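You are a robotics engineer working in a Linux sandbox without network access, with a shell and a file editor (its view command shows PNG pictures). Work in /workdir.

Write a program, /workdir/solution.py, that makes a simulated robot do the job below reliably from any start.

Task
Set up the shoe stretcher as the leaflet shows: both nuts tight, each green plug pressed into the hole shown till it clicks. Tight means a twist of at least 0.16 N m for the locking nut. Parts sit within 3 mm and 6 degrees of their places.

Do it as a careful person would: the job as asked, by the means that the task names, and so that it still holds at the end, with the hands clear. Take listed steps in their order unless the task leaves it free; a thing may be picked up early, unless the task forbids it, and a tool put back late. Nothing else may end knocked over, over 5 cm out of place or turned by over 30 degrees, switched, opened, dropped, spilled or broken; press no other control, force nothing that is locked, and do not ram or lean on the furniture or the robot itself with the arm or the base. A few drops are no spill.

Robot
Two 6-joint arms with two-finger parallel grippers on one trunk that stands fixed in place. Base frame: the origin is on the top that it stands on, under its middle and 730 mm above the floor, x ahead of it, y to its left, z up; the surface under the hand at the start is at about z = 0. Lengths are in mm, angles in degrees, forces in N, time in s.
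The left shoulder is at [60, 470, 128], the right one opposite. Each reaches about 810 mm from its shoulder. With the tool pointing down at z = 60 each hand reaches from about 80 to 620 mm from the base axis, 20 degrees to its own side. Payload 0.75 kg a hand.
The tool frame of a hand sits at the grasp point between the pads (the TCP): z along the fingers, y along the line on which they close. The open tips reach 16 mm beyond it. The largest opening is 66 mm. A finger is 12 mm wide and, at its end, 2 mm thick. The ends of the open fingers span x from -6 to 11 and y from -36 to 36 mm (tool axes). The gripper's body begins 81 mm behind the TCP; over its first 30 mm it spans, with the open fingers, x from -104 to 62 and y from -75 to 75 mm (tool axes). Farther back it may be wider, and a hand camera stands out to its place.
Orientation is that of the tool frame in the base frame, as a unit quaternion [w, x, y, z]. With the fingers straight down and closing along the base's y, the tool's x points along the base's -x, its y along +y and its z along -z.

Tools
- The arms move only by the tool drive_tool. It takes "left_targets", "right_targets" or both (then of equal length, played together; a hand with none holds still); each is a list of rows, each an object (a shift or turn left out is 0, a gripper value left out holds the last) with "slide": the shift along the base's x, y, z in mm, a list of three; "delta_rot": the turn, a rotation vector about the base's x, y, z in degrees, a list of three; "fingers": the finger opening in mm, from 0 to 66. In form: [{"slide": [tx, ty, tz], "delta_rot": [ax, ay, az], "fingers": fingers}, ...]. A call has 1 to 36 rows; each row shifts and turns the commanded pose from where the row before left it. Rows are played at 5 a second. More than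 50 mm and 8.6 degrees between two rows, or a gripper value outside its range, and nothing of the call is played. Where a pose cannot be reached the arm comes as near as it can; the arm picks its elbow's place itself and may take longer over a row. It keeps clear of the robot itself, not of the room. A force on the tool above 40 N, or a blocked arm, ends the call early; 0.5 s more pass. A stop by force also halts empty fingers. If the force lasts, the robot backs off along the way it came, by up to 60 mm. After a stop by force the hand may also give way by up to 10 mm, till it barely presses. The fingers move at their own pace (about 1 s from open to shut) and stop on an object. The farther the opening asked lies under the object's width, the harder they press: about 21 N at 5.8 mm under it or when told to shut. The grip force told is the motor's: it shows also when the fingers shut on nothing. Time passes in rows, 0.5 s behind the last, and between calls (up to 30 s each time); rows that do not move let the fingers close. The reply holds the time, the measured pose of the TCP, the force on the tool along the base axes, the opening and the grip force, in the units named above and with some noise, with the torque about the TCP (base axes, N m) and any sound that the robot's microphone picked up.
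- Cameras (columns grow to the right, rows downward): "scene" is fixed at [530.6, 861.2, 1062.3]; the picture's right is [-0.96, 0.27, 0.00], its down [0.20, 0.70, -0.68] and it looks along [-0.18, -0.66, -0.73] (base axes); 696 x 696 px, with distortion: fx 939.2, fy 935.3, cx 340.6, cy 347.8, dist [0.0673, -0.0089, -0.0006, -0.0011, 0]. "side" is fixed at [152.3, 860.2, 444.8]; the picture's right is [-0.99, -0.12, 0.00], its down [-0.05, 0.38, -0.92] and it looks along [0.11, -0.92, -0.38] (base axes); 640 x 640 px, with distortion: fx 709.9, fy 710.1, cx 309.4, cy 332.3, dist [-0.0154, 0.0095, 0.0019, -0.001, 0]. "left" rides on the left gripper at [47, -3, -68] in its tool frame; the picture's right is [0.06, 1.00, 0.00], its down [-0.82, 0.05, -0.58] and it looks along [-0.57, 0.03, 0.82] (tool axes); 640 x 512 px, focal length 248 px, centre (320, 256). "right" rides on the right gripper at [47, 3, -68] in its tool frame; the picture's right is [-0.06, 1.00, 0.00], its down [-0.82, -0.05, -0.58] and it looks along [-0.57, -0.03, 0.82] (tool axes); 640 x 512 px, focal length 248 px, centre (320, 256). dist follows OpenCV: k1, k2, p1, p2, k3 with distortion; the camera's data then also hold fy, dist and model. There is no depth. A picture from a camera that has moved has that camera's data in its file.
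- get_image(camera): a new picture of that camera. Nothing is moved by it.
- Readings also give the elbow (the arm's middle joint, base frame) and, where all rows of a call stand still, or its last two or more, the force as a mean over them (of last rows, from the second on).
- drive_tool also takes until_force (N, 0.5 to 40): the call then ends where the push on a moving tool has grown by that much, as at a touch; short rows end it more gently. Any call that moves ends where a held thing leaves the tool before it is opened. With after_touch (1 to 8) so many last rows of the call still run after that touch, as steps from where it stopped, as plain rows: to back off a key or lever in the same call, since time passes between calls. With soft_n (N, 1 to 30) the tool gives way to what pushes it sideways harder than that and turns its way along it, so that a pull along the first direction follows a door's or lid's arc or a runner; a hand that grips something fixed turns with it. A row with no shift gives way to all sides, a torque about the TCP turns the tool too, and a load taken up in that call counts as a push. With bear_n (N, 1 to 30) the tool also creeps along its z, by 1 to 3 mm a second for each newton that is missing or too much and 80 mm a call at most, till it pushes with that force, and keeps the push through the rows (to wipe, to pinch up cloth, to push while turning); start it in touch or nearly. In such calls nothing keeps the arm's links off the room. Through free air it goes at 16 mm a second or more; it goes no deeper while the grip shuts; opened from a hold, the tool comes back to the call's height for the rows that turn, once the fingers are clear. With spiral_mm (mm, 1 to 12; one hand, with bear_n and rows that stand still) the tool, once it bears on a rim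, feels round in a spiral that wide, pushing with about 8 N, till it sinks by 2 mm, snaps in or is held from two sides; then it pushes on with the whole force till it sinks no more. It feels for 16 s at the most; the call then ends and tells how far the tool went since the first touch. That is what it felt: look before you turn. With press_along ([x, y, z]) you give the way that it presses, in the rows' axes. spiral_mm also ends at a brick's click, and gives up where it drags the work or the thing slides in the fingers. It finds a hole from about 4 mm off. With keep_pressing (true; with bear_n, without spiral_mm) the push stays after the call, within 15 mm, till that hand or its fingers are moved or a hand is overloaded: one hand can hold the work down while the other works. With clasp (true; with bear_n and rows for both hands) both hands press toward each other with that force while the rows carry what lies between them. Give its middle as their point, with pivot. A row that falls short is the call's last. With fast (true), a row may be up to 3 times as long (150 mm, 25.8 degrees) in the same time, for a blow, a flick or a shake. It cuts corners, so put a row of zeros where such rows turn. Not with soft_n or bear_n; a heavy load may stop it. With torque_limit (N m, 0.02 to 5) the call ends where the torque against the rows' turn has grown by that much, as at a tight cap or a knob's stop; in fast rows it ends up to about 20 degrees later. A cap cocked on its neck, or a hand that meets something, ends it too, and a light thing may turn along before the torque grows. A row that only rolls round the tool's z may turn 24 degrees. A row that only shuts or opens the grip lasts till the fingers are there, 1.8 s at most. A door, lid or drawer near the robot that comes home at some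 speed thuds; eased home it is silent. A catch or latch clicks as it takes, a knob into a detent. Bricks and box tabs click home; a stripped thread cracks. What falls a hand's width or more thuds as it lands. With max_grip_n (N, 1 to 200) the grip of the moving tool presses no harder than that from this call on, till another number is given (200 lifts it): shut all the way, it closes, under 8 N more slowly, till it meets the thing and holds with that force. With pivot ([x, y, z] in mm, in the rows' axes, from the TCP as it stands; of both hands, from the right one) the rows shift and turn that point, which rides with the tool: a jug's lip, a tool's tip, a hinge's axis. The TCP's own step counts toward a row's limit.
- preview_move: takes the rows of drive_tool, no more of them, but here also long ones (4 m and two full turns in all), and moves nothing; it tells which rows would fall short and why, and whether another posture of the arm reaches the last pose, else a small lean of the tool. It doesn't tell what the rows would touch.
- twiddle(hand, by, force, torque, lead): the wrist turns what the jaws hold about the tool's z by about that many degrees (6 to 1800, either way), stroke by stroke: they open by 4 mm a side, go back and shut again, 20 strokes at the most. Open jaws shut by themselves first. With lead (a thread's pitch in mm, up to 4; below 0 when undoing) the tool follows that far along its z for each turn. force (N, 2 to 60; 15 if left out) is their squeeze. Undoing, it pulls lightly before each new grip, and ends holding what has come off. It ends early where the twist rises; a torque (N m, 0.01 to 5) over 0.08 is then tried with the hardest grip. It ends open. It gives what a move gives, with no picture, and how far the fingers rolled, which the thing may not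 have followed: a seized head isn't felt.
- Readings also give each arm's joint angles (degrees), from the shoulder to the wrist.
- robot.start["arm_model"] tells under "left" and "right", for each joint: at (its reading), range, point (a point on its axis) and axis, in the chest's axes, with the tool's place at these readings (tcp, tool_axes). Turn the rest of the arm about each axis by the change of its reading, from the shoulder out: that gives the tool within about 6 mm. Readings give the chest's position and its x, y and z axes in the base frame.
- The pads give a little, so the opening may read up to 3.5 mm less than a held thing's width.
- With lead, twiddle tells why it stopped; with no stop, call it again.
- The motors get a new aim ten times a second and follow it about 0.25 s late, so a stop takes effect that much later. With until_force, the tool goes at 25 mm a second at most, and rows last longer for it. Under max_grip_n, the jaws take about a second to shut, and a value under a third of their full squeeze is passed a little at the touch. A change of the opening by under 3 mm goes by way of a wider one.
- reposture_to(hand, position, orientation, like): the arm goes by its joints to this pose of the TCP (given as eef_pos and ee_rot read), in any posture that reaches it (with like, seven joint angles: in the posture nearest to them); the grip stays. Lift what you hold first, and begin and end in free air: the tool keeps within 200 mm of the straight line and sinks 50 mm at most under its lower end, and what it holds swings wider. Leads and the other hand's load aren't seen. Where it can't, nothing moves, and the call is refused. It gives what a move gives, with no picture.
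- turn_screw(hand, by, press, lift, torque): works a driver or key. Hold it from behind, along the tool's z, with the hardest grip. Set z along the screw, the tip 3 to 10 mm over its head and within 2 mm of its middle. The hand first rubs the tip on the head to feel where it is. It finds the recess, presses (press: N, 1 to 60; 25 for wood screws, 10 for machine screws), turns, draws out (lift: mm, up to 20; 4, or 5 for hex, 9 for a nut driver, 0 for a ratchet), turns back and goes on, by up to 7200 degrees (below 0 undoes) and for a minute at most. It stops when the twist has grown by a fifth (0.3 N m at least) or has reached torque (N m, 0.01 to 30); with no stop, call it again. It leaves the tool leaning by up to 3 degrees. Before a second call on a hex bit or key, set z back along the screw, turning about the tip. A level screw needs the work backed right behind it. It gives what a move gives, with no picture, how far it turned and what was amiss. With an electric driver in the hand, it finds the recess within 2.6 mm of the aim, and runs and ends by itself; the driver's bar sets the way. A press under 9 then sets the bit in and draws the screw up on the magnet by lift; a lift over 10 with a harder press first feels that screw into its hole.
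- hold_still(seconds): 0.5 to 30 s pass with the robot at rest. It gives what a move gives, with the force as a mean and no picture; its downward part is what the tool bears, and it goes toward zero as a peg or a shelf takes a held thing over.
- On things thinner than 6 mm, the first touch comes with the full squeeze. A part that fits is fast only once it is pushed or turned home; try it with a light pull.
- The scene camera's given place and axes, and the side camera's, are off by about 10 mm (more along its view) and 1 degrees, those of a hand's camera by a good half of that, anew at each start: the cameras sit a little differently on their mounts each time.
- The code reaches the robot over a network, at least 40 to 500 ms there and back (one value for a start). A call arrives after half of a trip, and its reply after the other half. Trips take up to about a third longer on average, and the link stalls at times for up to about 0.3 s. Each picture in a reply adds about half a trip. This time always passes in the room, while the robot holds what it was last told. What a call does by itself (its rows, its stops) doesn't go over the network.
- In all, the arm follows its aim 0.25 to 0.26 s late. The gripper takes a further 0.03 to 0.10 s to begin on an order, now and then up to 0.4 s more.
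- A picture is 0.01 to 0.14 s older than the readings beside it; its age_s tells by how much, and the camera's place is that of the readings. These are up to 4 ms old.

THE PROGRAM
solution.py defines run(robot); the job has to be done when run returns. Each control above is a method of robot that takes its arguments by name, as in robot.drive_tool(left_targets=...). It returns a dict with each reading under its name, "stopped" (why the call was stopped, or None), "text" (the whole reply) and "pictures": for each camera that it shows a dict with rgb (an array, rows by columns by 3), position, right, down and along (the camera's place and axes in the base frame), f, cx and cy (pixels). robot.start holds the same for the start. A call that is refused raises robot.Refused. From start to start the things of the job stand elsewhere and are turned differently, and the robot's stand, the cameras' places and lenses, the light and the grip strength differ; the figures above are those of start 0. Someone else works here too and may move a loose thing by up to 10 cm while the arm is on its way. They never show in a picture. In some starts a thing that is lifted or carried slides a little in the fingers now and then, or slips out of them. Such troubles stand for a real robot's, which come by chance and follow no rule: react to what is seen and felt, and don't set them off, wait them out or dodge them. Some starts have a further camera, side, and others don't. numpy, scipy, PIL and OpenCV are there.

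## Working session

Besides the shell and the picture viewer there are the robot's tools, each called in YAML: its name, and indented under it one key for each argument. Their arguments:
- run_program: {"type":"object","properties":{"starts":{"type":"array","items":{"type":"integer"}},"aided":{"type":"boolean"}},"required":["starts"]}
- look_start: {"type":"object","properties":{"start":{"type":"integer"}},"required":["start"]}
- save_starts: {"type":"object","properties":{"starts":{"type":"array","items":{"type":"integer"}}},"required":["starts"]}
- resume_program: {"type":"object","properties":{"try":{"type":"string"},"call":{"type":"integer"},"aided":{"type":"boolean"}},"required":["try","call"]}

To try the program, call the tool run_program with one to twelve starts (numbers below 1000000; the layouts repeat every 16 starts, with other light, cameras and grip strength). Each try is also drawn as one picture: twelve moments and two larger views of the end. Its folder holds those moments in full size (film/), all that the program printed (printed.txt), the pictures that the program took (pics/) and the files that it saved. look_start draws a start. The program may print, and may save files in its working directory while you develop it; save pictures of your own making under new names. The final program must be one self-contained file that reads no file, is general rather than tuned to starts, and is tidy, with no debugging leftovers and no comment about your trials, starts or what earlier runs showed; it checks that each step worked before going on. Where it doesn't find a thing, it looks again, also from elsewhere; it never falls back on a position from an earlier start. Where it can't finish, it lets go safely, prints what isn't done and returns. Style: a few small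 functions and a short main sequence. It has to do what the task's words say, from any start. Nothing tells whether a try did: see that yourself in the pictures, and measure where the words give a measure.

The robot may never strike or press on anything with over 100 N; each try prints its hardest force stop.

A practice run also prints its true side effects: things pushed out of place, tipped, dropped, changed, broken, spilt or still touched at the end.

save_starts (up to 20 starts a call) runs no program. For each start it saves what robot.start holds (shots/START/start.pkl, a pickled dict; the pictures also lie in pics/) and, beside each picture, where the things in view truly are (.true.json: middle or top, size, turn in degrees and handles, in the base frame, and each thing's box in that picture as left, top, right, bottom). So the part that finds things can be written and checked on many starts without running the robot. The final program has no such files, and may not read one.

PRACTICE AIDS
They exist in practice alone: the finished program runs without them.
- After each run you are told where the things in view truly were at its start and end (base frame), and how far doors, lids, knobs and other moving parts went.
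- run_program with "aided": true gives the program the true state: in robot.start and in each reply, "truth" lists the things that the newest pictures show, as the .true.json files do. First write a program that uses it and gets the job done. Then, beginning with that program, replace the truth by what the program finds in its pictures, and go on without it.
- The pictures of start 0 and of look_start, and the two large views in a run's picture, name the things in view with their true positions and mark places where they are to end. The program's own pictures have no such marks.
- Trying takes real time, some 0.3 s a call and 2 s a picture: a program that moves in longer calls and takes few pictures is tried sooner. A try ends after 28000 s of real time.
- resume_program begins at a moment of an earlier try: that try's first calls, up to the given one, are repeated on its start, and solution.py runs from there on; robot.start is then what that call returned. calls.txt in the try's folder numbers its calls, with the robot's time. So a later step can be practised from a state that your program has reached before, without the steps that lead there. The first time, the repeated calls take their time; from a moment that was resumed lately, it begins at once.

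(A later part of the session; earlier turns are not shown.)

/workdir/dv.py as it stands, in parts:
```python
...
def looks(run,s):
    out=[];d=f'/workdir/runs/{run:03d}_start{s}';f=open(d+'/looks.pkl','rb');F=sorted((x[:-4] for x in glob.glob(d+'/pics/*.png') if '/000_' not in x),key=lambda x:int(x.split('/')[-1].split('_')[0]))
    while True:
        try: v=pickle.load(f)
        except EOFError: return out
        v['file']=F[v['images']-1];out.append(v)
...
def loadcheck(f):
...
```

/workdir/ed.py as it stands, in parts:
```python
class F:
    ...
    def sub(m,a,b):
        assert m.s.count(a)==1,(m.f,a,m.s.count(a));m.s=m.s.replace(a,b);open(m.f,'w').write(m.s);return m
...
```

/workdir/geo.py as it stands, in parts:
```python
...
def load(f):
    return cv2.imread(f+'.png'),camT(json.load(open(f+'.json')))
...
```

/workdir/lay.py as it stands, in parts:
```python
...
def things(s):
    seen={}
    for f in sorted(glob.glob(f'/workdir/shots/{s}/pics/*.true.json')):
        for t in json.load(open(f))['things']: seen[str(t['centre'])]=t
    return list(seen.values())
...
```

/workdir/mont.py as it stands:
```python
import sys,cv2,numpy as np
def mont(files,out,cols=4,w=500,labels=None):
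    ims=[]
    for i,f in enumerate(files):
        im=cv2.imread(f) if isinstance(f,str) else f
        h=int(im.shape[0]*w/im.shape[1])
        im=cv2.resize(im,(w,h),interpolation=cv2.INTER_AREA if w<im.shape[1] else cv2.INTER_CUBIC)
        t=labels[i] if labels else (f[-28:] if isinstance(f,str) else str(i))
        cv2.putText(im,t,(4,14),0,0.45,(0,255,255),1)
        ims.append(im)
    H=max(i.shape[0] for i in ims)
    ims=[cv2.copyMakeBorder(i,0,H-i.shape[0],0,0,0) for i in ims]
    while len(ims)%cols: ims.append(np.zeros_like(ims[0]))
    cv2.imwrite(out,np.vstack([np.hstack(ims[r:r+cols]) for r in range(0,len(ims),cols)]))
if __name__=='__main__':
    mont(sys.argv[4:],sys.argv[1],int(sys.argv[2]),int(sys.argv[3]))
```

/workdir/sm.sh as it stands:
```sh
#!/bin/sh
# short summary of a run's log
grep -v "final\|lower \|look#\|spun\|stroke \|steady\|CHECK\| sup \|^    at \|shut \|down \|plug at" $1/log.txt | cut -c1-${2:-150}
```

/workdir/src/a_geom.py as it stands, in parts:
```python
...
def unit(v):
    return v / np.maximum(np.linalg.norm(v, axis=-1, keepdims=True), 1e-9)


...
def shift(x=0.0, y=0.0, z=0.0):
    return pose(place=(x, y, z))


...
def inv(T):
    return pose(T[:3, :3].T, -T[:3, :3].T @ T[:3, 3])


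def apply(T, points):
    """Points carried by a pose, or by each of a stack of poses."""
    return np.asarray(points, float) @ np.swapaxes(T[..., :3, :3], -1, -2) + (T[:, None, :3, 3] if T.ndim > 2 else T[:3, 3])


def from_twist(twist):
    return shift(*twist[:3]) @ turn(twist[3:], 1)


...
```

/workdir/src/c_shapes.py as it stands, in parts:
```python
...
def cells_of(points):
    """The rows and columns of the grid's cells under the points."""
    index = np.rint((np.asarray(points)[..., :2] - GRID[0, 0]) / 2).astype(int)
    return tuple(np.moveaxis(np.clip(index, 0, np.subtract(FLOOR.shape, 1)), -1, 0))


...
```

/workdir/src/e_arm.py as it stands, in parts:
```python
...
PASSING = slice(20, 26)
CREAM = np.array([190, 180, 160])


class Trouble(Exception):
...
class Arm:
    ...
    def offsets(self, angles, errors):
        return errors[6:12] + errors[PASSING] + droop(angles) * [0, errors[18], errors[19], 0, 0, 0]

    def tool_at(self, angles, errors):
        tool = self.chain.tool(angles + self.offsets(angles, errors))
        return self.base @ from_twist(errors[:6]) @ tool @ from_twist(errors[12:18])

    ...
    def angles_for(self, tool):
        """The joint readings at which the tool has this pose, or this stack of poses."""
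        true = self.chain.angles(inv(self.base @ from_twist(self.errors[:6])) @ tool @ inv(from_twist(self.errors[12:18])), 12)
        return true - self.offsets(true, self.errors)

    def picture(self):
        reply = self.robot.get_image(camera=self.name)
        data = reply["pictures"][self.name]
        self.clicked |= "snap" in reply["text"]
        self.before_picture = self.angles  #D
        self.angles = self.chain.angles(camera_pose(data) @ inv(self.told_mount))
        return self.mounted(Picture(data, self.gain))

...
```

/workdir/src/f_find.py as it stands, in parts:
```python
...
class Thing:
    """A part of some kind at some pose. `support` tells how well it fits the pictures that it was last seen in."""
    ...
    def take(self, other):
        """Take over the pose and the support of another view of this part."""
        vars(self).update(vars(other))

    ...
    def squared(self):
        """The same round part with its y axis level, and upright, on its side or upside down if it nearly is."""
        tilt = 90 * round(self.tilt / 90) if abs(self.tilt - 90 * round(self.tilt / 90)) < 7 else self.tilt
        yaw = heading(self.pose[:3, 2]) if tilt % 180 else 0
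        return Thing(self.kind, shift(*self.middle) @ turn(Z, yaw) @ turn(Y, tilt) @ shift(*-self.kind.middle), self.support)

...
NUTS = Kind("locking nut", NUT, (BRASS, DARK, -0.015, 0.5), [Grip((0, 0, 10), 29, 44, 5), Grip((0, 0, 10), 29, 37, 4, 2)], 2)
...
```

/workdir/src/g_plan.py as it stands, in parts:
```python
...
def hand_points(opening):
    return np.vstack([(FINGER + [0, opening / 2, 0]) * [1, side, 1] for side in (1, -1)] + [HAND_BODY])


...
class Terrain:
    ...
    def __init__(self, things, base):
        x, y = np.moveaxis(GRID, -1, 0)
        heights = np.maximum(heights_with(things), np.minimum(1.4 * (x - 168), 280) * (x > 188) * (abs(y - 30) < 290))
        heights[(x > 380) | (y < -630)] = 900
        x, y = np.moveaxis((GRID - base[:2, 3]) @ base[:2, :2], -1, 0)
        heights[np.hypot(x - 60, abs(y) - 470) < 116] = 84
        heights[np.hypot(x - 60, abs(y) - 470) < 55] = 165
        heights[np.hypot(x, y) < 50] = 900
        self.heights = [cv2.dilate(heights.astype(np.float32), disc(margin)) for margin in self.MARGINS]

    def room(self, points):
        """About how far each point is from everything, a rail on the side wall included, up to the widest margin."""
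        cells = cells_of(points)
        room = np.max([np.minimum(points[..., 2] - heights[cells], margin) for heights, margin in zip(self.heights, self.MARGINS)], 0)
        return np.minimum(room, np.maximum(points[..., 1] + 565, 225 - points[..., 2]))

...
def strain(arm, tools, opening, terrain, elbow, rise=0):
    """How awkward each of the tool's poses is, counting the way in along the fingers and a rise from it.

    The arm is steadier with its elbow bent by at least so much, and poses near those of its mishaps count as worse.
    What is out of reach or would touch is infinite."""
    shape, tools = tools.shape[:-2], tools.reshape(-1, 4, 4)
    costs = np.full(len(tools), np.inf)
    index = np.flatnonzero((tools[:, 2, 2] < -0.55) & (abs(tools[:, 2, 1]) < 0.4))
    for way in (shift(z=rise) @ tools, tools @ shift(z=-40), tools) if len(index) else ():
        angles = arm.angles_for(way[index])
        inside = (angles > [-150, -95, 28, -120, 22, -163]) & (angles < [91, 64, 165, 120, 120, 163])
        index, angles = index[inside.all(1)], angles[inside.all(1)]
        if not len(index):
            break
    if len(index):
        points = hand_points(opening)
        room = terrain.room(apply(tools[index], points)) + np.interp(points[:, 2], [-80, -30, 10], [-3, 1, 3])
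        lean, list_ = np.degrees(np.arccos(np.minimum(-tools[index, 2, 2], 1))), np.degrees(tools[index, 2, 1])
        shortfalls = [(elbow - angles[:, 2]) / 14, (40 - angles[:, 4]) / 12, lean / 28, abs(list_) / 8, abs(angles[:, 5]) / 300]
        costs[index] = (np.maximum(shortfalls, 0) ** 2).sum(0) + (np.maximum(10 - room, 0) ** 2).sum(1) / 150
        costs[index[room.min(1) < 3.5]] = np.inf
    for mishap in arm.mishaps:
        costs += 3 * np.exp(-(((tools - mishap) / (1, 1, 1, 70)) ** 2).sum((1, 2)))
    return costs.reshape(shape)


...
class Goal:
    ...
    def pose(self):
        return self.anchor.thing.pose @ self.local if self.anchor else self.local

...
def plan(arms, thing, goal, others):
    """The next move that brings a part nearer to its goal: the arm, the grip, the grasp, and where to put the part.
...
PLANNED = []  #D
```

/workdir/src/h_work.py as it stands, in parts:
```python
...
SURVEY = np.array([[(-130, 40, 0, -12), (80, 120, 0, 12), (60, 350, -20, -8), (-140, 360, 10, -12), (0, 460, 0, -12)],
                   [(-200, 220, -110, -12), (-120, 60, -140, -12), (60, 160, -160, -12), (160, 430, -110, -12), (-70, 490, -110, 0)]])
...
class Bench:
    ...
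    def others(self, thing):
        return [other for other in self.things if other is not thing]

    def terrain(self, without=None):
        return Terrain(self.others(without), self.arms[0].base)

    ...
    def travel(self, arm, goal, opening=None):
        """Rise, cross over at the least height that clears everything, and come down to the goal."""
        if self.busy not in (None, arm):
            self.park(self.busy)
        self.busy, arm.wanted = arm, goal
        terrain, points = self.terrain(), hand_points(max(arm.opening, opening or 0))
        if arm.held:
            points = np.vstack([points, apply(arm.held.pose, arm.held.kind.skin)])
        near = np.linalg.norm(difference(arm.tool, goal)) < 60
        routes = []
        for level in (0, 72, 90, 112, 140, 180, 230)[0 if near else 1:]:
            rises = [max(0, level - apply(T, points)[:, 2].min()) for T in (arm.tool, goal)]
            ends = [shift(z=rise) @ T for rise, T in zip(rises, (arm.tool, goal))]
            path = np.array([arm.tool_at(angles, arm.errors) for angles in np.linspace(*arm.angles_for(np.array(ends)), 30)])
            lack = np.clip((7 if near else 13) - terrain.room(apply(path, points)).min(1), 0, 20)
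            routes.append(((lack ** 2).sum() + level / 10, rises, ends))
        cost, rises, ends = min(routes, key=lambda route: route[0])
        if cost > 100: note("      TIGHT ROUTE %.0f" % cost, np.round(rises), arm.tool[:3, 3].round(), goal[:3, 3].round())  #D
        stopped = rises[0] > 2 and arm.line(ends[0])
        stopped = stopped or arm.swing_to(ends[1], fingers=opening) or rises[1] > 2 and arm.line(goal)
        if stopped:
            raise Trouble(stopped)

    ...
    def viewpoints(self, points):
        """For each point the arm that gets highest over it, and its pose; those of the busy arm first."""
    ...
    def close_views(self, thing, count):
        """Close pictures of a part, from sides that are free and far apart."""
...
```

```bash
cd /workdir && sh sm.sh runs/027_start87 220 | head -80; cat dv.py | head -80
```

```text
  survey 0 [('dark heel block', 62.0, -354.0, 30.0, 1, 0.83), ('long dark toe block', 29.0, -188.0, 39.0, 0, 0.97), ('short dark toe block', 39.0, -267.0, 39.0, 0, 0.92), ('long pale toe block', 29.0, 188.0, 37.0, 0, 0.9
  move t94 pale heel block left [  2.1   0.3   1.8 -15.    0. ] [ 62. 356.  32.] -> [95. 72. 40.] tilt 0
      relocate 0.34 233
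      relocate 0.36 219
      relocate 0.44 227
      lowered 40.3 open 50.7 grip 32.1 F [ 4.7 -8.8 14.7]
    peck (0, 0) gap 40.3 open 50.7 grip 32.2 F [-0.5  1.  -0.2]
      relocate 0.33 230
  TROUBLE the pale heel block does not go in
      lowered -0.1 open 50.7 grip 31.7 F [-0.4  4.9  2.3]
    peck (0, 0) gap -0.1 open 50.7 grip 31.7 F [-0.4  4.9  2.3]
  move t195 pale heel block left [  3.2   0.3   2.9 -15.    0. ] [-238.  -35.   20.] -> [95. 72. 40.] tilt 1
      lowered 26.2 open 50.8 grip 32.5 F [-0.2 -1.3  1.2]
    peck (0, 0) gap 26.2 open 50.8 grip 32.5 F [-0.2 -1.3  1.2]
GOAL pale heel block t251
  move t251 dark heel block right [ 0.1  0.   0.  -0.   0. ] [  62. -354.   30.] -> [ 95. -72.  40.] tilt 2
      lowered 32.3 open 51.1 grip 33.0 F [-2.2 -1.1  2.2]
    peck (0, 0) gap 32.3 open 51.1 grip 33.0 F [-2.2 -1.1  2.2]
GOAL dark heel block t313
   [261 drive_tool t327] the right upper arm leant on something, up to 42 N | hardest press of base, trunk or arm so far: 40 N | stopped in row 19 (right hand): the arm was blocked (upper arm on something outside); the c
   [262 reposture_to t328] hardest press of base, trunk or arm so far: 40 N
  TROUBLE stopped in row 19 (right hand): the arm was blocked (upper arm on something outside); the commanded pose is now the measured one
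   [263 reposture_to t329] hardest press of base, trunk or arm so far: 40 N
   [264 drive_tool t334] hardest press of base, trunk or arm so far: 40 N
   [265 drive_tool t335] hardest press of base, trunk or arm so far: 40 N
   [267 drive_tool t338] hardest press of base, trunk or arm so far: 40 N
   [268 drive_tool t340] the right upper arm leant on something, up to 49 N | hardest press of base, trunk or arm so far: 49 N | stopped in row 12 (right hand): the arm was blocked (upper arm on something outside); the c
   [269 reposture_to t341] the right upper arm leant on something, up to 9 N | hardest press of base, trunk or arm so far: 49 N
  TROUBLE stopped in row 12 (right hand): the arm was blocked (upper arm on something outside); the commanded pose is now the measured one
   [270 reposture_to t342] hardest press of base, trunk or arm so far: 49 N
   [271 drive_tool t346] hardest press of base, trunk or arm so far: 49 N
   [272 drive_tool t347] hardest press of base, trunk or arm so far: 49 N
   [274 drive_tool t349] hardest press of base, trunk or arm so far: 49 N
   [275 drive_tool t356] hardest press of base, trunk or arm so far: 49 N
   [276 drive_tool t357] hardest press of base, trunk or arm so far: 49 N
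   [278 drive_tool t359] hardest press of base, trunk or arm so far: 49 N
   [279 drive_tool t363] hardest press of base, trunk or arm so far: 49 N
   [280 drive_tool t365] hardest press of base, trunk or arm so far: 49 N
      sunk 0.81 0.69 [ 0.3 -0.2 -0.5]
   [282 drive_tool t374] hardest press of base, trunk or arm so far: 49 N
   [284 drive_tool t376] hardest press of base, trunk or arm so far: 49 N
   [285 drive_tool t381] hardest press of base, trunk or arm so far: 49 N
   [286 drive_tool t382] hardest press of base, trunk or arm so far: 49 N
   [288 drive_tool t389] hardest press of base, trunk or arm so far: 49 N
   [289 drive_tool t390] hardest press of base, trunk or arm so far: 49 N
      sunk 0.83 0.69 [ 0.4 -0.2 -0.5]
  TROUBLE the locking nut cannot be gripped
   [291 drive_tool t397] hardest press of base, trunk or arm so far: 49 N
   [292 reposture_to t398] hardest press of base, trunk or arm so far: 49 N
   [293 drive_tool t401] hardest press of base, trunk or arm so far: 49 N
   [295 drive_tool t408] hardest press of base, trunk or arm so far: 49 N
   [297 drive_tool t412] hardest press of base, trunk or arm so far: 49 N
   [298 drive_tool t413] hardest press of base, trunk or arm so far: 49 N
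      sunk 0.72 0.69 [0.5 0.3 0.2]
   [300 drive_tool t421] hardest press of base, trunk or arm so far: 49 N
   [302 drive_tool t422] hardest press of base, trunk or arm so far: 49 N
   [303 drive_tool t425] hardest press of base, trunk or arm so far: 49 N
   [305 drive_tool t433] hardest press of base, trunk or arm so far: 49 N
      sunk 0.74 0.69 [ 0.4  0.1 -0. ]
  TROUBLE the locking nut cannot be gripped
   [307 drive_tool t440] hardest press of base, trunk or arm so far: 49 N
   [308 reposture_to t441] hardest press of base, trunk or arm so far: 49 N
   [309 drive_tool t444] hardest press of base, trunk or arm so far: 49 N
   [310 drive_tool t445] hardest press of base, trunk or arm so far: 49 N
   [312 drive_tool t447] hardest press of base, trunk or arm so far: 49 N
   [313 drive_tool t455] hardest press of base, trunk or arm so far: 49 N
   [314 drive_tool t456] hardest press of base, trunk or arm so far: 49 N
   [316 drive_tool t459] hardest press of base, trunk or arm so far: 49 N
   [317 drive_tool t460] hardest press of base, trunk or arm so far: 49 N
      sunk 0.74 0.68 [0.6 0.3 0.2]
   [319 drive_tool t466] hardest press of base, trunk or arm so far: 49 N
   [321 drive_tool t468] hardest press of base, trunk or arm so far: 49 N
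   [322 drive_tool t471] hardest press of base, trunk or arm so far: 49 N
   [324 drive_tool t479] hardest press of base, trunk or arm so far: 49 N
   [325 drive_tool t480] hardest press of base, trunk or arm so far: 49 N
   [326 drive_tool t481] hardest press of base, trunk or arm so far: 49 N
      sunk 0.73 0.68 [0.5 0.3 0. ]
  TROUBLE the locking nut cannot be gripped
   [328 drive_tool t489] hardest press of base, trunk or arm so far: 49 N
   [329 reposture_to t490] hardest press of base, trunk or arm so far: 49 N
import os
os.environ['OPENBLAS_NUM_THREADS']='1'
import glob,pickle,json,time,sys
for _f in sorted(glob.glob('/workdir/src/[a-y]_*.py')): exec(compile(open(_f).read(),_f,'exec'))
from mont import mont
np.set_printoptions(precision=2, suppress=True, linewidth=200)
def camT(p): return pose(Rotation.from_matrix(np.array([p['right'],p['down'],p['along']],float).T).as_matrix(),p['position'])
def toolT(r,h):
    q=r[h+'_ee_rot'];return pose(Rotation.from_quat([*q[1:],q[0]]).as_matrix(),r[h+'_eef_pos'])
def loadpic(f):
    d=json.load(open(f+'.json'));d['rgb']=cv2.imread(f+'.png')[...,::-1];return d
def draw(pic,items,s=1.0,pad=20,crop=False,gamma=.75):
    """items: (shape, seen_as[, screens])"""
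    U=[pic.pixels(apply(it[1],outline(pic,it[0],it[1],it[2] if len(it)>2 else (),3000)[0])) for it in items]
    im=(255*np.clip(pic.rgb[...,::-1]/255,0,1)**gamma).astype('u1');x0=y0=0
    if crop is not False:
        A=np.vstack(U) if crop is True else np.array(crop)
        if len(A):
            c=(A.min(0)+A.max(0))/2;r=int(min((A.max(0)-A.min(0)).max()/2+pad,255));x0,y0=np.clip(c-r,0,pic.size-2*r).astype(int);im=im[y0:y0+2*r,x0:x0+2*r]
    if s>20: s=s/im.shape[1]
    c=cv2.resize(im,None,fx=s,fy=s,interpolation=cv2.INTER_CUBIC)
    for k,uv in enumerate(U):
        for p in (uv-[x0,y0]+.5)*s-.5: cv2.circle(c,tuple(np.round(p*8).astype(int)),5,[(255,0,255),(255,255,0),(0,0,255),(0,255,255)][k%4],-1,cv2.LINE_AA,3)
    return c
def views(run,s):
    out=[]
    for v in pickle.load(open(f'/workdir/runs/{run:03d}_start{s}/log.pkl','rb')):
        if 'rgb' not in v: continue
        p=Picture(dict(rgb=v['rgb'],f=247.7,cx=320,cy=256),v.get('gain',1.0));p.camera=v['camera'];p.fingers=np.unpackbits(v['fingers']).reshape(512,640);v['pic']=p;out.append(v)
    return out
def crop(p,centre,r,w=400,gamma=.8):
    c=apply(inv(p.camera),centre);uv=p.pixels(c);k=r/c[2]*p.f;s=w/(2*k)
    M=np.array([[s,0,w/2-s*uv[0]],[0,s,w/2-s*uv[1]]]);im=(255*np.clip(p.rgb[...,::-1]/255,0,1)**gamma).astype('u1')
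    return cv2.warpAffine(im,M,(w,w),flags=cv2.INTER_CUBIC)[::-1,::-1].copy()
KINDS={k.name:k for f in FAMILIES for k in f};KINDS['bunion plug']=PLUGS
def looks(run,s):
    out=[];d=f'/workdir/runs/{run:03d}_start{s}';f=open(d+'/looks.pkl','rb');F=sorted((x[:-4] for x in glob.glob(d+'/pics/*.png') if '/000_' not in x),key=lambda x:int(x.split('/')[-1].split('_')[0]))
    while True:
        try: v=pickle.load(f)
        except EOFError: return out
        v['file']=F[v['images']-1];out.append(v)
def lookpic(v):
    p=Picture(loadpic(v['file']),v['gain']);p.camera=v['camera'];p.fingers=p.covered([apply(inv(v['mount']),c) for c in finger_clouds(v['opening'])],3);return p
def true_pose(t,bed):
    k=KINDS[t['name']];c=(0,0,8) if k is NUTS else (0,0,11) if k is PLUGS else (2.5,0,20) if 'heel' in k.name else (k.middle[0],np.sign(k.middle[1])*18.5,26)
    return inv(bed)@shift(*t['centre'])@turn(Z,t['yaw']+90)@shift(*-np.array(c))
def note(*a): pass
def loadcheck(f):
    d=pickle.load(open(f,'rb'));bench=Bench.__new__(Bench);bench.arms=[]
    for a in d['arms']:
        arm=Arm.__new__(Arm);vars(arm).update(a,robot=None,chain=Chain(a['side']),held=None);arm.mishaps=[];bench.arms.append(arm)
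    bench.things=[Thing(KINDS[n],T,s) for n,T,s in d['things']];bench.busy=bench.arms[d['busy']];bench.lost=None;bench.landmarks=BED+BOARD;goals=leaflet()
    bench.bed=d['truthbed']
    for g,i in zip(goals,d['goals']): g.thing=bench.things[i[0]] if i else None
    return bench,goals
```

```bash
cd /workdir && ls runs/027_start87 runs/027_start87/film; sed -n 250,275p runs/027_start87/calls.txt | cut -c1-400
```

```text
runs/027_start87:
calls.txt
check134.pkl
check193.pkl
check255.pkl
check263.pkl
check270.pkl
check292.pkl
check308.pkl
check329.pkl
check351.pkl
check367.pkl
check388.pkl
check403.pkl
check419.pkl
check442.pkl
check45.pkl
film
film.png
log.txt
looks.pkl
pics
printed.txt
solution.py

runs/027_start87/film:
00_0s.png
01_25s.png
02_73s.png
03_111s.png
04_140s.png
05_198s.png
06_245s.png
07_340s.png
08_425s.png
09_531s.png
10_750s.png
11_819s.png
250 307.0 s drive_tool
251 309.0 s drive_tool
252 310.2 s drive_tool
253 312.0 s drive_tool
254 313.2 s drive_tool
255 313.2 s get_image
256 315.3 s drive_tool
257 319.1 s drive_tool
258 320.7 s drive_tool
259 320.8 s get_image
260 323.2 s drive_tool
261 327.4 s drive_tool
262 328.2 s reposture_to
263 329.0 s reposture_to
264 333.8 s drive_tool
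265 334.8 s drive_tool
266 334.9 s get_image
267 337.5 s drive_tool
268 340.3 s drive_tool
269 341.1 s reposture_to
270 341.9 s reposture_to
271 345.5 s drive_tool
272 346.7 s drive_tool
273 346.8 s get_image
274 349.2 s drive_tool
275 355.7 s drive_tool
```

```bash
cd /workdir && cat > t71.py <<'EOF'
from dv import *
for n in (255,263,270,292):
    d=pickle.load(open(f'runs/027_start87/check{n}.pkl','rb'));a=d['arms'][1]
    print(n,a['angles'].round(1),'wanted',a['wanted'][:3,3].round())
    b,g=loadcheck(f'runs/027_start87/check{n}.pkl');print('   wanted angles',b.arms[1].angles_for(a['wanted']).round(1))
for v in looks(27,87):
    if v['hand']=='right' and 255<=v['call']<=330: print(v['call'],v['angles'].round(1),v['tool'][:3,3].round())
EOF
python3 t71.py
```

```text
255 [38.9 35.6 61.6  5.4 83.9 41. ] wanted [ 98. -72. 138.]
   wanted angles [39.2 34.4 56.5  4.9 89.9 42. ]
263 [ 51.4 -44.8 133.1   6.5  89.2  33.4] wanted [-221. -325.  163.]
   wanted angles [ 44.  -57.5 143.7   7.4  84.6 -13.7]
270 [ 67.1 -41.2 131.2  -0.2  86.1  95.6] wanted [-226. -309.  174.]
   wanted angles [ 72.8 -62.4 144.5  -6.5  81.9  35.2]
292 [ 64.  -26.4 139.    5.2  68.6 146.3] wanted [-212. -230.   70.]
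   wanted angles [ 64.1 -22.1 143.9   5.1  59.  146.4]
255 [38.9 35.6 61.6  5.4 83.9 41. ] [100. -72. 101.]
259 [ 64.3 -19.9 143.3   5.5  58.2 146.3] [-212. -226.   66.]
266 [ 64.4 -20.6 143.7   5.4  57.9 146.5] [-212. -226.   66.]
273 [ 64.1 -21.1 144.1   5.4  58.  146.3] [-212. -228.   66.]
277 [ 15.7 -57.4 143.1  23.1  85.1 -62.3] [-205. -319.  177.]
281 [  37.5  -21.7  144.9    5.9   58.2 -140.8] [-143. -288.   66.]
283 [  37.2  -23.   144.4    4.9   59.  -140.1] [-140. -290.   72.]
287 [ 14.2 -56.1 142.5  23.5  86.3 -63.3] [-204. -321.  178.]
290 [ 64.4 -21.7 143.9   5.5  59.2 146.8] [-214. -230.   69.]
294 [ 84.5 -29.8 138.3   4.9  72.5 126.7] [-281. -223.  124.]
296 [  16.6  -31.2  138.9    5.5   73.  -121.2] [-120. -354.  125.]
299 [  39.7  -16.8  137.9    9.1   69.  -160. ] [-154. -273.   81.]
301 [  39.7  -17.2  138.3    9.5   68.7 -159.3] [-155. -273.   80.]
304 [  15.5  -31.7  139.4    5.6   72.5 -122.5] [-120. -357.  124.]
306 [ 85.  -29.3 138.3   4.8  72.8 127.6] [-282. -225.  122.]
311 [ 60.2 -24.3 148.   13.3  50.  137.4] [-214. -218.   63.]
315 [  15.8  -31.5  139.5    5.4   72.6 -122.1] [-120. -358.  123.]
318 [  39.8  -17.   138.2    9.7   68.9 -159.9] [-156. -271.   81.]
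320 [  39.8  -16.9  138.4    9.1   68.6 -159.8] [-155. -273.   79.]
323 [  16.1  -31.7  139.4    5.2   72.5 -121.9] [-120. -356.  123.]
327 [ 60.1 -24.4 147.9  13.4  50.4 137.2] [-214. -218.   64.]
```

View /workdir/runs/027_start87/film/07_340s.png

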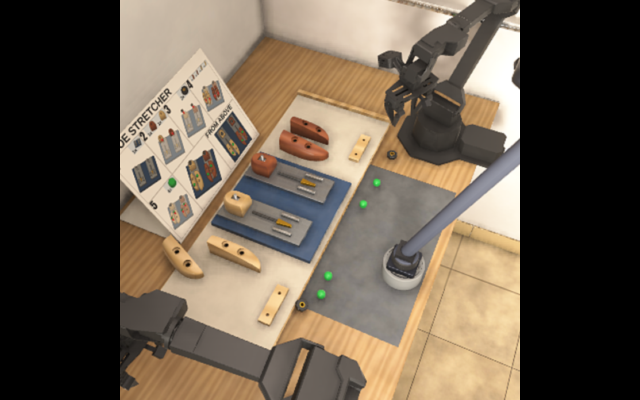

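```bash
cd /workdir && cat > t72.py <<'EOF'
from dv import *
def knee(a,h=300):
    w,s=np.radians(a[:2]);return np.array([60+h*np.sin(s)*np.cos(w),-470+h*np.sin(s)*np.sin(w),128+h*np.cos(s)])
res=[]
for d in sorted(glob.glob('runs/02[2-7]_start*')):
    if not os.path.exists(d+'/looks.pkl'): continue
    f=open(d+'/looks.pkl','rb');V=[]
    while True:
        try: V.append(pickle.load(f))
        except EOFError: break
    V=[v for v in V if v['hand']=='right' and v.get('bed') is not None]
    if not V: continue
    k=[apply(inv(v['bed']),knee(v['angles'])) for v in V];i=np.argmin([x[1] for x in k])
    lean=[l for l in open(d+'/log.txt') if 'leant on' in l]
    print(d,'by %.0f'%V[0]['bed'][1,3],k[i].round(),V[i]['angles'][:3].round(),V[i]['tool'][:3,3].round(),V[i]['call'],len(lean),lean[0][:90] if lean else '')
print(knee([51.4,-44.8])+[0,55,0],knee([67.1,-41.2])+[0,55,0])
EOF
python3 t72.py | cut -c1-200
```

```text
runs/023_start49 by -55 [-304. -533.  403.] [ 83. -23. 145.] [-276. -227.   70.] 588 0 
runs/023_start53 by -55 [-338. -505.  410.] [ 62. -20. 144.] [-172. -274.   67.] 184 0 
runs/023_start54 by -5 [-355. -536.  412.] [ 47. -19. 137.] [-139. -292.   88.] 694 0 
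runs/023_start56 by -55 [-355. -482.  413.] [ 46. -18. 139.] [-145. -248.   79.] 163 0 
runs/023_start57 by -5 [-386. -528.  405.] [ 33. -23. 118.] [-100. -330.  199.] 1009 0 
runs/023_start58 by -55 [-370. -464.  413.] [ 31. -18. 138.] [-102. -312.   85.] 707 0 
runs/023_start59 by -55 [-293. -544.  399.] [ 88. -25. 146.] [-279. -237.   68.] 758 0 
runs/023_start61 by -105 [-317. -404.  424.] [55. -9. 97.] [-150. -111.  249.] 35 0 
runs/023_start62 by -55 [-343. -471.  418.] [ 47. -15. 136.] [-136. -236.   77.] 159 0 
runs/023_start63 by -5 [-408. -527.  397.] [ 28. -26. 112.] [-129. -370.  252.] 41 0 
runs/024_start53 by -55 [-340. -517.  406.] [ 64. -22. 146.] [-175. -272.   67.] 156 0 
runs/024_start57 by -5 [-314. -530.  420.] [ 70. -13. 135.] [-215. -235.   75.] 613 0 
runs/024_start60 by -55 [-505. -511.  314.] [ 24. -52. 137.] [-135. -347.  194.] 739 0 
runs/024_start61 by -105 [-309. -422.  422.] [ 72. -12. 135.] [-224. -129.   73.] 709 0 
runs/024_start68 by -105 [-325. -545.  365.] [ 79. -38. 117.] [-227. -238.  261.] 198 0 
runs/024_start69 by -55 [-432. -454.  389.] [ 15. -29. 113.] [-140. -360.  260.] 34 0 
runs/024_start70 by -5 [-418. -521.  393.] [ 23. -28. 111.] [-140. -360.  260.] 32 0 
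runs/024_start71 by -55 [-371. -547.  385.] [ 59. -31. 132.] [-197. -243.  159.] 182 0 
runs/026_start72 by -55 [-345. -487.  414.] [ 53. -17. 138.] [-163. -230.   79.] 170 0 
runs/026_start73 by -5 [-406. -523.  399.] [ 27. -26. 110.] [-139. -358.  260.] 32 0 
runs/026_start74 by -55 [-368. -483.  410.] [ 41. -20. 140.] [-134. -285.   84.] 617 0 
runs/026_start75 by -55 [-293. -542.  400.] [ 88. -25. 146.] [-278. -237.   68.] 877 0 
runs/026_start76 by -55 [-471. -487.  356.] [ 22. -41. 135.] [-155. -355.  172.] 786 0 
runs/026_start77 by -105 [-308. -425.  421.] [ 73. -12. 135.] [-224. -129.   72.] 674 0 
runs/026_start78 by -55 [-346. -474.  417.] [ 46. -16. 136.] [-137. -238.   81.] 156 0 
runs/026_start79 by -5 [-405. -527.  398.] [ 28. -26. 110.] [-139. -362.  262.] 32 0 
runs/026_start80 by -55 [-309. -485.  419.] [ 75. -14. 133.] [-206. -177.   89.] 675 0 
runs/026_start81 by -55 [-301. -533.  403.] [ 84. -23. 146.] [-278. -231.   67.] 600 0 
runs/026_start82 by -5 [-430. -555.  378.] [ 33. -34. 149.] [-158. -380.   85.] 809 0 
runs/026_start83 by -54 [-364. -526.  397.] [ 57. -26. 145.] [-194. -263.   80.] 523 0 
runs/027_start84 by -105 [-316. -437.  418.] [ 70. -15. 136.] [-207. -145.   80.] 760 0 
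runs/027_start85 by -55 [-401. -524.  384.] [ 44. -31. 145.] [-175. -299.   96.] 144 0 
runs/027_start86 by -5 [-356. -538.  411.] [ 47. -19. 137.] [-142. -292.   87.] 738 0 
runs/027_start87 by -55 [-308. -578.  379.] [ 84. -33. 132.] [-227. -271.  177.] 402 3    [261 drive_tool t327] the right upper arm leant on something, up to 42 N | hardest pres
runs/027_start88 by -55 [-352. -481.  414.] [ 47. -18. 139.] [-147. -245.   76.] 214 0 
runs/027_start89 by -5 [-429. -526.  387.] [ 24. -30. 148.] [-149. -398.   77.] 173 0 
runs/027_start90 by -55 [-430. -456.  390.] [ 16. -29. 112.] [-139. -361.  262.] 34 0 
runs/027_start91 by -55 [-333. -586.  371.] [ 75. -36. 152.] [-250. -286.   70.] 1112 0 
runs/027_start92 by -55 [-381. -488.  405.] [ 38. -23. 141.] [-136. -285.   87.] 947 0 
runs/027_start93 by -105 [-308. -423.  422.] [ 72. -12. 134.] [-224. -128.   74.] 632 0 
runs/027_start94 by -55 [-391. -482.  402.] [ 34. -24. 141.] [-131. -299.   88.] 566 0 
runs/027_start95 by -5 [-326. -593.  397.] [ 73. -26. 139.] [-234. -283.  110.] 620 0 
[ -71.88 -580.21  340.87] [ -16.89 -597.03  353.72]
```

```bash
cd /workdir && cat > t73.py <<'EOF'
from dv import *
D=pickle.load(open(glob.glob('runs/025*/prev.pkl')[0],'rb'))
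A=np.array([a for _,a,_ in D]);bad=np.array(['short' in t for _,_,t in D]);T=np.array([t for t,_,_ in D])
print(len(D),bad.sum());print(D[int(np.flatnonzero(bad)[0])][2][:600]);print(D[int(np.flatnonzero(~bad)[0])][2][:300])
m=A[:,0]<91;A,bad,T=A[m],bad[m],T[m]
P=hand_points(44);Q=apply(T,P);d=np.hypot(Q[...,0]-60,Q[...,1]+470);z=Q[...,2]
r=np.hypot(T[:,0,3]-60,T[:,1,3]+470)
for lo in range(80,260,10):
    k=(r>=lo)&(r<lo+10)
    if k.any(): print(lo,k.sum(),'ok',(~bad[k]).sum(),'z',np.unique(T[k,2,3].round()))
dm=np.where(z<84,d,999).min(1)
for lo in range(60,150,5):
    k=(dm>=lo)&(dm<lo+5)
    if k.any(): print('dmin',lo,k.sum(),'ok',(~bad[k]).sum())
for zz in (20,40,60,80,100,120,140,170):
    k=(z<zz)&(z>=zz-20);print(zz,np.sort(np.where(k,d,999).min(1)[~bad])[:4].round())
EOF
python3 t73.py; grep -n "foot\|short\|reach" runs/026_start82/log.txt | head -20 | cut -c1-260
```

```text
700 126
right hand would fall short: row 11, 12, 13 (row 11: the arm would meet the robot's body; short by 15.0 mm and 2.0 degrees; no clear posture reaches the last pose from here)
every row is in reach
80 6 ok 1 z [ 41.  51.  60.  66.  73. 123.]
90 6 ok 0 z [25. 68. 81. 83. 92. 99.]
100 6 ok 3 z [ 37.  64.  68. 105. 110. 126.]
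110 19 ok 5 z [ 31.  33.  41.  46.  56.  66.  72.  73.  75.  76.  83.  94. 100. 109. 114. 117. 119. 125.]
120 30 ok 14 z [ 23.  35.  49.  53.  59.  60.  65.  66.  69.  74.  77.  86.  87.  90.  98. 101. 103. 104. 110. 112. 113. 114. 116. 122. 126. 128. 129.]
130 33 ok 17 z [ 23.  24.  32.  34.  44.  45.  47.  63.  74.  77.  78.  79.  82.  83.  91.  94.  95.  96.  98. 102. 105. 107. 108. 109. 119. 120. 122. 124. 126. 129.]
140 28 ok 14 z [ 21.  32.  36.  37.  42.  46.  47.  61.  67.  72.  73.  75.  83.  84.  86.  89.  92.  96.  97. 102. 108. 123. 124. 128. 129.]
150 45 ok 25 z [ 19.  21.  22.  24.  25.  31.  35.  41.  43.  46.  47.  53.  56.  57.  58.  68.  71.  75.  77.  78.  84.  93.  96.  98. 103. 105. 106. 111. 114. 115. 121. 122. 125. 126.]
160 40 ok 25 z [ 21.  22.  24.  31.  32.  33.  34.  38.  42.  43.  45.  49.  50.  53.  57.  58.  62.  63.  64.  65.  67.  75.  86.  88.  89.  96.  99. 101. 102. 103. 104. 110. 113. 117. 130.]
170 31 ok 27 z [ 26.  29.  34.  40.  45.  52.  56.  61.  69.  73.  74.  76.  80.  84.  92.  95.  99. 102. 103. 113. 114. 116. 117. 118. 120. 122. 126. 129.]
180 34 ok 32 z [ 27.  29.  32.  34.  37.  38.  40.  43.  53.  56.  60.  61.  62.  73.  79.  83.  84.  85.  86.  88.  94.  95.  98.  99. 103. 111. 113. 118. 122.]
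190 27 ok 27 z [ 19.  21.  25.  29.  33.  48.  54.  69.  74.  75.  79.  82.  87.  93. 100. 101. 103. 106. 108. 110. 120. 127.]
200 12 ok 11 z [ 28.  29.  34.  74.  91.  92.  99. 112. 118. 124. 126.]
210 7 ok 6 z [ 39.  74.  79. 109. 116. 124. 126.]
220 4 ok 4 z [ 27.  30.  76. 108.]
230 9 ok 8 z [ 26.  30.  51.  65.  83.  89. 119. 129.]
240 2 ok 2 z [ 65. 122.]
dmin 60 4 ok 0
dmin 65 3 ok 0
dmin 70 8 ok 0
dmin 75 5 ok 0
dmin 80 7 ok 0
dmin 85 8 ok 0
dmin 90 10 ok 0
dmin 95 7 ok 0
dmin 100 15 ok 0
dmin 105 21 ok 5
dmin 110 8 ok 1
dmin 115 27 ok 11
dmin 120 12 ok 8
dmin 125 14 ok 13
dmin 130 10 ok 9
dmin 135 13 ok 13
dmin 140 14 ok 14
dmin 145 5 ok 5
20 [144. 154. 154. 157.]
40 [128. 130. 134. 135.]
60 [114. 115. 123. 123.]
80 [105. 108. 109. 112.]
100 [79. 80. 91. 94.]
120 [61. 66. 69. 73.]
140 [43. 43. 63. 67.]
170 [46. 50. 53. 53.]
5:  survey 0 [('dark heel block', 62.0, -356.0, 31.0, 1, 0.9), ('short dark toe block', 40.0, -267.0, 38.0, 0, 0.97), ('long dark toe block', 29.0, -189.0, 38.0, 0, 1.04), ('pale heel block', 62.0, 356.0, 32.0, 1, 0.88), ('long pale toe block', 30.0, 188.0, 38
282:  move t895 short pale toe block left [ 1.1  0.   1.1 -0.   0. ] [ 40. 267.  38.] -> [10. 81. 40.] tilt 0
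283:    #68 short pale toe block sup 1.02 at [100.6 248.8  11.6] t0 d [ 0.8  0.3 -0.4 -0.7  0.1 -0.2] | true [-0.7 -1.1  0.6] t0 y-90
284:    #69 short pale toe block sup 1.00 at [100.8 248.7  11.1] t1 d [ 0.2 -0.1 -0.5 -0.2  0.2 -0.1] | true [-1.  -1.2  0.9] t0 y-90
299:    #72 short pale toe block sup 0.97 at [ 9.9 81.3 40.5] t1 d [-0.1  0.3  0.5  0.8 -0.   0.1] | true [ 1.1 -0.8 -0.6] t0 y-90
300:GOAL short pale toe block t950
321:  move t1003 short dark toe block right [ 1.2  0.   1.2 -0.   0. ] [  40. -267.   38.] -> [ 10. -81.  40.] tilt 0
322:    #78 short dark toe block sup 1.03 at [ 100.3 -247.6   11.3] t1 d [ 0.5  1.1 -0.9  1.5  0.7  0.5] | true [-0.5  0.6  1. ] t0 y-90
323:    #79 short dark toe block sup 1.02 at [ 100.4 -247.3   11.5] t2 d [0.1 0.3 0.2 0.5 0.  0.1] | true [-0.7  0.6  0.9] t0 y-90
337:    #82 short dark toe block sup 0.97 at [ 11.2 -82.   38.1] t2 d [ 1.2 -1.  -1.9 -1.6 -0.4 -0.1] | true [-1.   0.1  1.9] t0 y-90
338:GOAL short dark toe block t1063
353:    #88 short dark toe block sup 0.81 at [ 10.4 -82.3  38.8] t2 d [-0.8 -0.3  0.7 -0.3 -0.1 -0.4] | true [-0.  -0.1  1.2] t0 y-90
355:    #89 short dark toe block sup 0.78 at [ 10.2 -82.2  39.1] t2 d [-0.2  0.1  0.3 -0.1  0.1  0.1] | true [ 0.2 -0.2  0.8] t0 y-90
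406:    #102 short dark toe block sup 0.00 at [  4.9 -76.8  41.1] t3 d [-5.2  5.4  2.   4.  -1.3 -1.5] | true [  68.4 -121.4  -34.5] t98 y-59
407:  TROUBLE the short dark toe block is not where it was
410:  survey 0 [('short dark toe block', 13.0, -219.0, 28.0, 105, 0.94)]
414:    #106 short dark toe block sup 0.97 at [ -43.7 -249.8   48.1] t98 d [0.4 0.2 0.4 7.  2.9 0. ] | true [-0.3  0.3  1. ] t98 y-59
415:  move t1325 short dark toe block right [  23.8    3.5    2.6 -118.7    2. ] [  12. -216.   29.] -> [  34. -263.   12.] tilt 98
417:    #107 short dark toe block sup 0.88 at [ -44.4 -250.8   47.9] t98 d [-0.7 -1.  -0.2 -0.3  0.  -0.3] | true [0.1 1.7 1.4] t98 y-59
419:    #108 short dark toe block sup 0.84 at [ -45.5 -250.3   48.3] t99 d [-1.1  0.6  0.4 -0.9  0.  -0.5] | true [1.  2.  1.5] t98 y-59
```

```bash
cd /workdir && cp -r src src_bak9 && cat ed.py && python3 - <<'EOF'
from ed import F
f=F('src/g_plan.py')
f.sub('''        heights[np.hypot(x - 60, abs(y) - 470) < 116] = 84
        heights[np.hypot(x - 60, abs(y) - 470) < 55] = 165
''','''        self.from_feet = np.hypot(x - 60, abs(y) - 470)
        heights[self.from_feet < 97] = 84
        heights[self.from_feet < 55] = 165
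''')
f.sub('''    for way in (shift(z=rise) @ tools, tools @ shift(z=-40), tools) if len(index) else ():
        angles = arm.angles_for(way[index])
        inside = (angles > [-150, -95, 28, -120, 22, -163]) & (angles < [91, 64, 165, 120, 120, 163])
        index, angles = index[inside.all(1)], angles[inside.all(1)]
''','''    raised = tools.copy()
    raised[:, 2, 3] = np.maximum(tools[:, 2, 3] + rise, 100)
    for way in (raised, tools @ shift(z=-40), tools) if len(index) else ():
        angles = arm.angles_for(way[index])
        inside = (angles > [-150, -95, 28, -120, 22, -163]) & (angles < [91, 64, 165, 120, 120, 163])
        inside = inside.all(1) & (arm.rail_room(angles) > 15)
        index, angles = index[inside], angles[inside]
''')
f.sub('''        room = terrain.room(apply(tools[index], points)) + np.interp(points[:, 2], [-80, -30, 10], [-3, 1, 3])
''','''        placed = apply(tools[index], points)
        room = terrain.room(placed) + np.interp(points[:, 2], [-80, -30, 10], [-3, 1, 3])
        from_feet = np.where(placed[..., 2] < 90, terrain.from_feet[cells_of(placed)], np.inf).min(1)
''')
f.sub('''        shortfalls = [(elbow - angles[:, 2]) / 14, (40 - angles[:, 4]) / 12, lean / 28, abs(list_) / 8, abs(angles[:, 5]) / 300]
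''','''        shortfalls = [(elbow - angles[:, 2]) / 14, (40 - angles[:, 4]) / 12, abs(angles[:, 5]) / 300,
                      lean / 28, abs(list_) / 8, (125 - from_feet) / 6]
''')
f.sub("np.maximum(points[..., 1] + 565, 225 - points[..., 2])","np.maximum(points[..., 1] - RAIL[0] - 17, RAIL[1] - 60 - points[..., 2])")
f=F('src/e_arm.py')
f.sub('''    def picture(self):''','''    def rail_room(self, angles):
        """How far the upper arm keeps from the rail on the side wall, at each row of joint readings."""
        base = self.base @ from_twist(self.errors[:6])
        waist, shoulder = np.radians(angles + self.offsets(angles, self.errors)).T[:2]
        upper = np.c_[np.sin(shoulder) * np.cos(waist), -self.side * np.sin(shoulder) * np.sin(waist), np.cos(shoulder)]
        return unit((upper @ base[:3, :3].T)[:, :0:-1]) @ ((apply(base, self.chain.shoulder)[1:] - RAIL) * (1, -1)) - 38

    def picture(self):''')
f.sub('''CREAM = np.array([190, 180, 160])
''','''CREAM = np.array([190, 180, 160])
RAIL = np.array([-582, 285])
''')
f=F('src/h_work.py')
f.sub('''            path = np.array([arm.tool_at(angles, arm.errors) for angles in np.linspace(*arm.angles_for(np.array(ends)), 30)])
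            lack = np.clip((7 if near else 13) - terrain.room(apply(path, points)).min(1), 0, 20)
''','''            rows = np.linspace(*arm.angles_for(np.array(ends)), 30)
            path = np.array([arm.tool_at(angles, arm.errors) for angles in rows])
            room = np.minimum(terrain.room(apply(path, points)).min(1), arm.rail_room(rows))
            lack = np.clip((7 if near else 13) - room, 0, 20)
''')
EOF
cat > t74.py <<'EOF'
from dv import *
for n in (263,270,292):
    b,g=loadcheck(f'runs/027_start87/check{n}.pkl');a=b.arms[1];print(n,a.rail_room(a.angles[None]).round(1),a.errors[6:12])
th=[t for t in b.things if t.kind is NUTS and t.middle[1]<0][0];print(th.middle,th.tilt)
m=plan(b.arms,th,g[2],b.others(th));print(PLANNED,m[0].name)
T=th.pose@m[2];print(m[0].angles_for(T).round(),T.round(2));Q=apply(T,hand_points(44));print(np.where(Q[:,2]<84,b.terrain().from_feet[cells_of(Q)],999).min())
for run,s,call in ((27,95,620),(27,91,1112),(27,87,402),(26,82,809)):
    d=f'runs/{run:03d}_start{s}';c=max(int(x.split('check')[1][:-4]) for x in glob.glob(d+'/check*.pkl') if int(x.split('check')[1][:-4])<call)
    b,g=loadcheck(f'{d}/check{c}.pkl');v=[v for v in looks(run,s) if v['call']==call][0];print(s,b.arms[1].rail_room(v['angles'][None]).round(1),b.arms[0].rail_room(b.arms[0].angles[None]).round(1))
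EOF
python3 t74.py
```

```text
class F:
    def __init__(m,f): m.f=f;m.s=open(f).read()
    def sub(m,a,b):
        assert m.s.count(a)==1,(m.f,a,m.s.count(a));m.s=m.s.replace(a,b);open(m.f,'w').write(m.s);return m
    def block(m,a,b,new):
        i=m.s.index(a);j=m.s.index(b,i) if b else len(m.s);m.s=m.s[:i]+new+m.s[j:];open(m.f,'w').write(m.s);return m
263 [-0.2] [ 1.62  0.06 -0.05 -4.87 -0.85 -0.94]
270 [-2.9] [ 1.67  0.17 -0.14 -4.86 -0.8  -0.95]
292 [53.8] [ 1.81  0.21 -0.32 -4.91 -0.66 -0.92]
[-201.35 -289.63   10.2 ] 0.0
[np.float64(5.497307105284833), np.float64(3.4987339863749325), np.float64(1.9985731189099005), np.float64(22.499999999999996), 0] right
[ 54.  -4. 143.   3.  64.  -3.] [[  -0.46   -0.87   -0.19 -197.58]
 [  -0.8     0.5    -0.33 -283.08]
 [   0.38    0.     -0.92   19.05]
 [   0.      0.      0.      1.  ]]
115.55085460523432
95 [-4.2] [1013.7]
91 [4.3] [1074.]
87 [21.] [1059.3]
82 [19.3] [1028.2]
```

```bash
cd /workdir && cat > t75.py <<'EOF'
# all parts at their real start places, with the calibrated arms of real runs: can they be viewed and planned?
from dv import *
seen=[]
for d in sorted(glob.glob('runs/02[67]_start*'))[int(sys.argv[1])::2]:
    c=min(int(x.split('check')[1][:-4]) for x in glob.glob(d+'/check*.pkl'))
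    b,goals=loadcheck(f'{d}/check{c}.pkl');things=b.things;out=''
    b.view=lambda arm,tool,l=None:(arm.name,tool)
    rounds=[np.r_[p,p*(1,-1,-1,1)] for p in SURVEY];nv=[len(b.viewpoints(p)) for p in rounds]
    for g in goals:
        C=[t for t in things if t.kind is g.kind and all(t is not h.thing for h in goals)]
        if not C: out+=' miss';g.thing=Thing(g.kind,g.pose);continue
        th=max(C,key=lambda t:g.pose[1,3]*t.middle[1])
        if g.kind.round:
            th.take(th.squared())
            try: b.close_views(th,3)
            except Trouble: out+=' NOVIEW'
        things.remove(th)
        m=plan(b.arms,th,g,things);out+=' %s%.0f%s'%(m[0].name[0],PLANNED[0],"'"*PLANNED[4]) if m else ' NONE%s'%th.middle.round()
        g.thing=Thing(g.kind,g.pose);things.append(g.thing)
    print(d[5:],int(d.split('start')[1])%16,nv,out,flush=True)
EOF
(python3 t75.py 0 > o0.txt & python3 t75.py 1 > o1.txt; wait); cat o0.txt o1.txt | sort -k2 -n
```

```text
026_start80 0 [10, 10]  l3 r0 r16' NONE[-170.  197.    6.] l0 l1 r0 r1 r0 r1 l1 l1
026_start81 1 [10, 10]  l3 r0 r33' l2 l0 l1 r0 r1 r3 r1 l1 l10'
026_start82 2 [10, 10]  l1 r0 NONE[-209. -187.    5.] NONE[-142.  230.   18.] l0 l1 r0 r1 r0 r1 l1 l1
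026_start83 3 [10, 10]  l3 r0 r30' NONE[-41. 354.  18.] l0 l1 r0 r1 r1 r1 l1 l1
027_start84 4 [9, 10]  l9 r0 r29' NONE[-102.  194.   18.] l3 l1 r0 r1 r0 r1 l1 r0
027_start85 5 [10, 10]  l2 r0 r27 NONE[-124.  190.   17.] l0 l1 r0 r1 r0 r1 l2 l1
027_start86 6 [10, 10]  l0 r1 r27 NONE[-187.  196.    6.] l0 l1 r0 r1 r1 r1 l1 l1
027_start87 7 [10, 10]  l2 r0 r31' l29 l0 l1 r0 r1 r0 r1 l1 r0
026_start72 8 [10, 9]  l3 r0 r0 NONE[131. 299.  17.] l0 l15 r0 r1 r1 r1 l1 r1
027_start88 8 [10, 10]  l2 r0 NONE[-116. -192.   18.] NONE[132. 299.  17.] l0 l1 r0 r1 r1 r1 l1 r0
026_start73 9 [10, 10]  l1 r1 NONE[ -92. -377.   18.] l31' l0 l1 r0 r1 r0 r1 l1 l0
027_start89 9 [10, 10]  l1 r0 NONE[ -92. -377.   18.] NONE[-41. 355.  17.] l0 l1 r0 r1 r9 r1 l1 l0
026_start74 10 [10, 10]  l3 r0 r30' l31 l0 l1 r0 r1 r0 r1 l1 r0
027_start90 10 [10, 10]  l3 r0 r30' l32' l0 l1 r0 r1 r0 r1 l1 r0
026_start75 11 [10, 10]  l3 r0 r27 NONE[-196.  103.    5.] l0 l1 r0 r1 r0 r9 l1 r0
027_start91 11 [10, 10]  l3 r0 NONE[ -18. -321.   18.] NONE[-196.  103.    4.] l0 l1 r0 r1 r0 r1 l1 r0
026_start76 12 [10, 10]  l2 r0 NONE[  -9. -389.   18.] l22 l0 l1 r0 r1 r1 r1 l1 l1
027_start92 12 [10, 10]  l2 r0 r27 l22 l0 l1 r0 r1 r1 r1 l1 l1
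026_start77 13 [9, 9]  l8 r0 NONE[-142. -370.   17.] l32' l3 l1 r0 r1 r1 r1 l1 r0
027_start93 13 [9, 10]  l8 r0 NONE[-142. -370.   17.] NONE[-40. 354.  17.] l3 l1 r0 r1 r1 r1 l1 r0
026_start78 14 [10, 10]  l2 r0 r0 l24 l0 l1 r0 r1 r2 r1 l1 r0
027_start94 14 [10, 10]  l2 r0 r30' NONE[-196.  162.    6.] l0 l1 r0 r1 r0 r1 l1 r0
026_start79 15 [10, 10]  l0 r1 r29' l1 l0 l1 r0 r17 r0 r1 l1 l1
027_start95 15 [10, 10]  l0 r1 r30' l31' l0 l1 r0 r17' r0 r1 l7 l1
```

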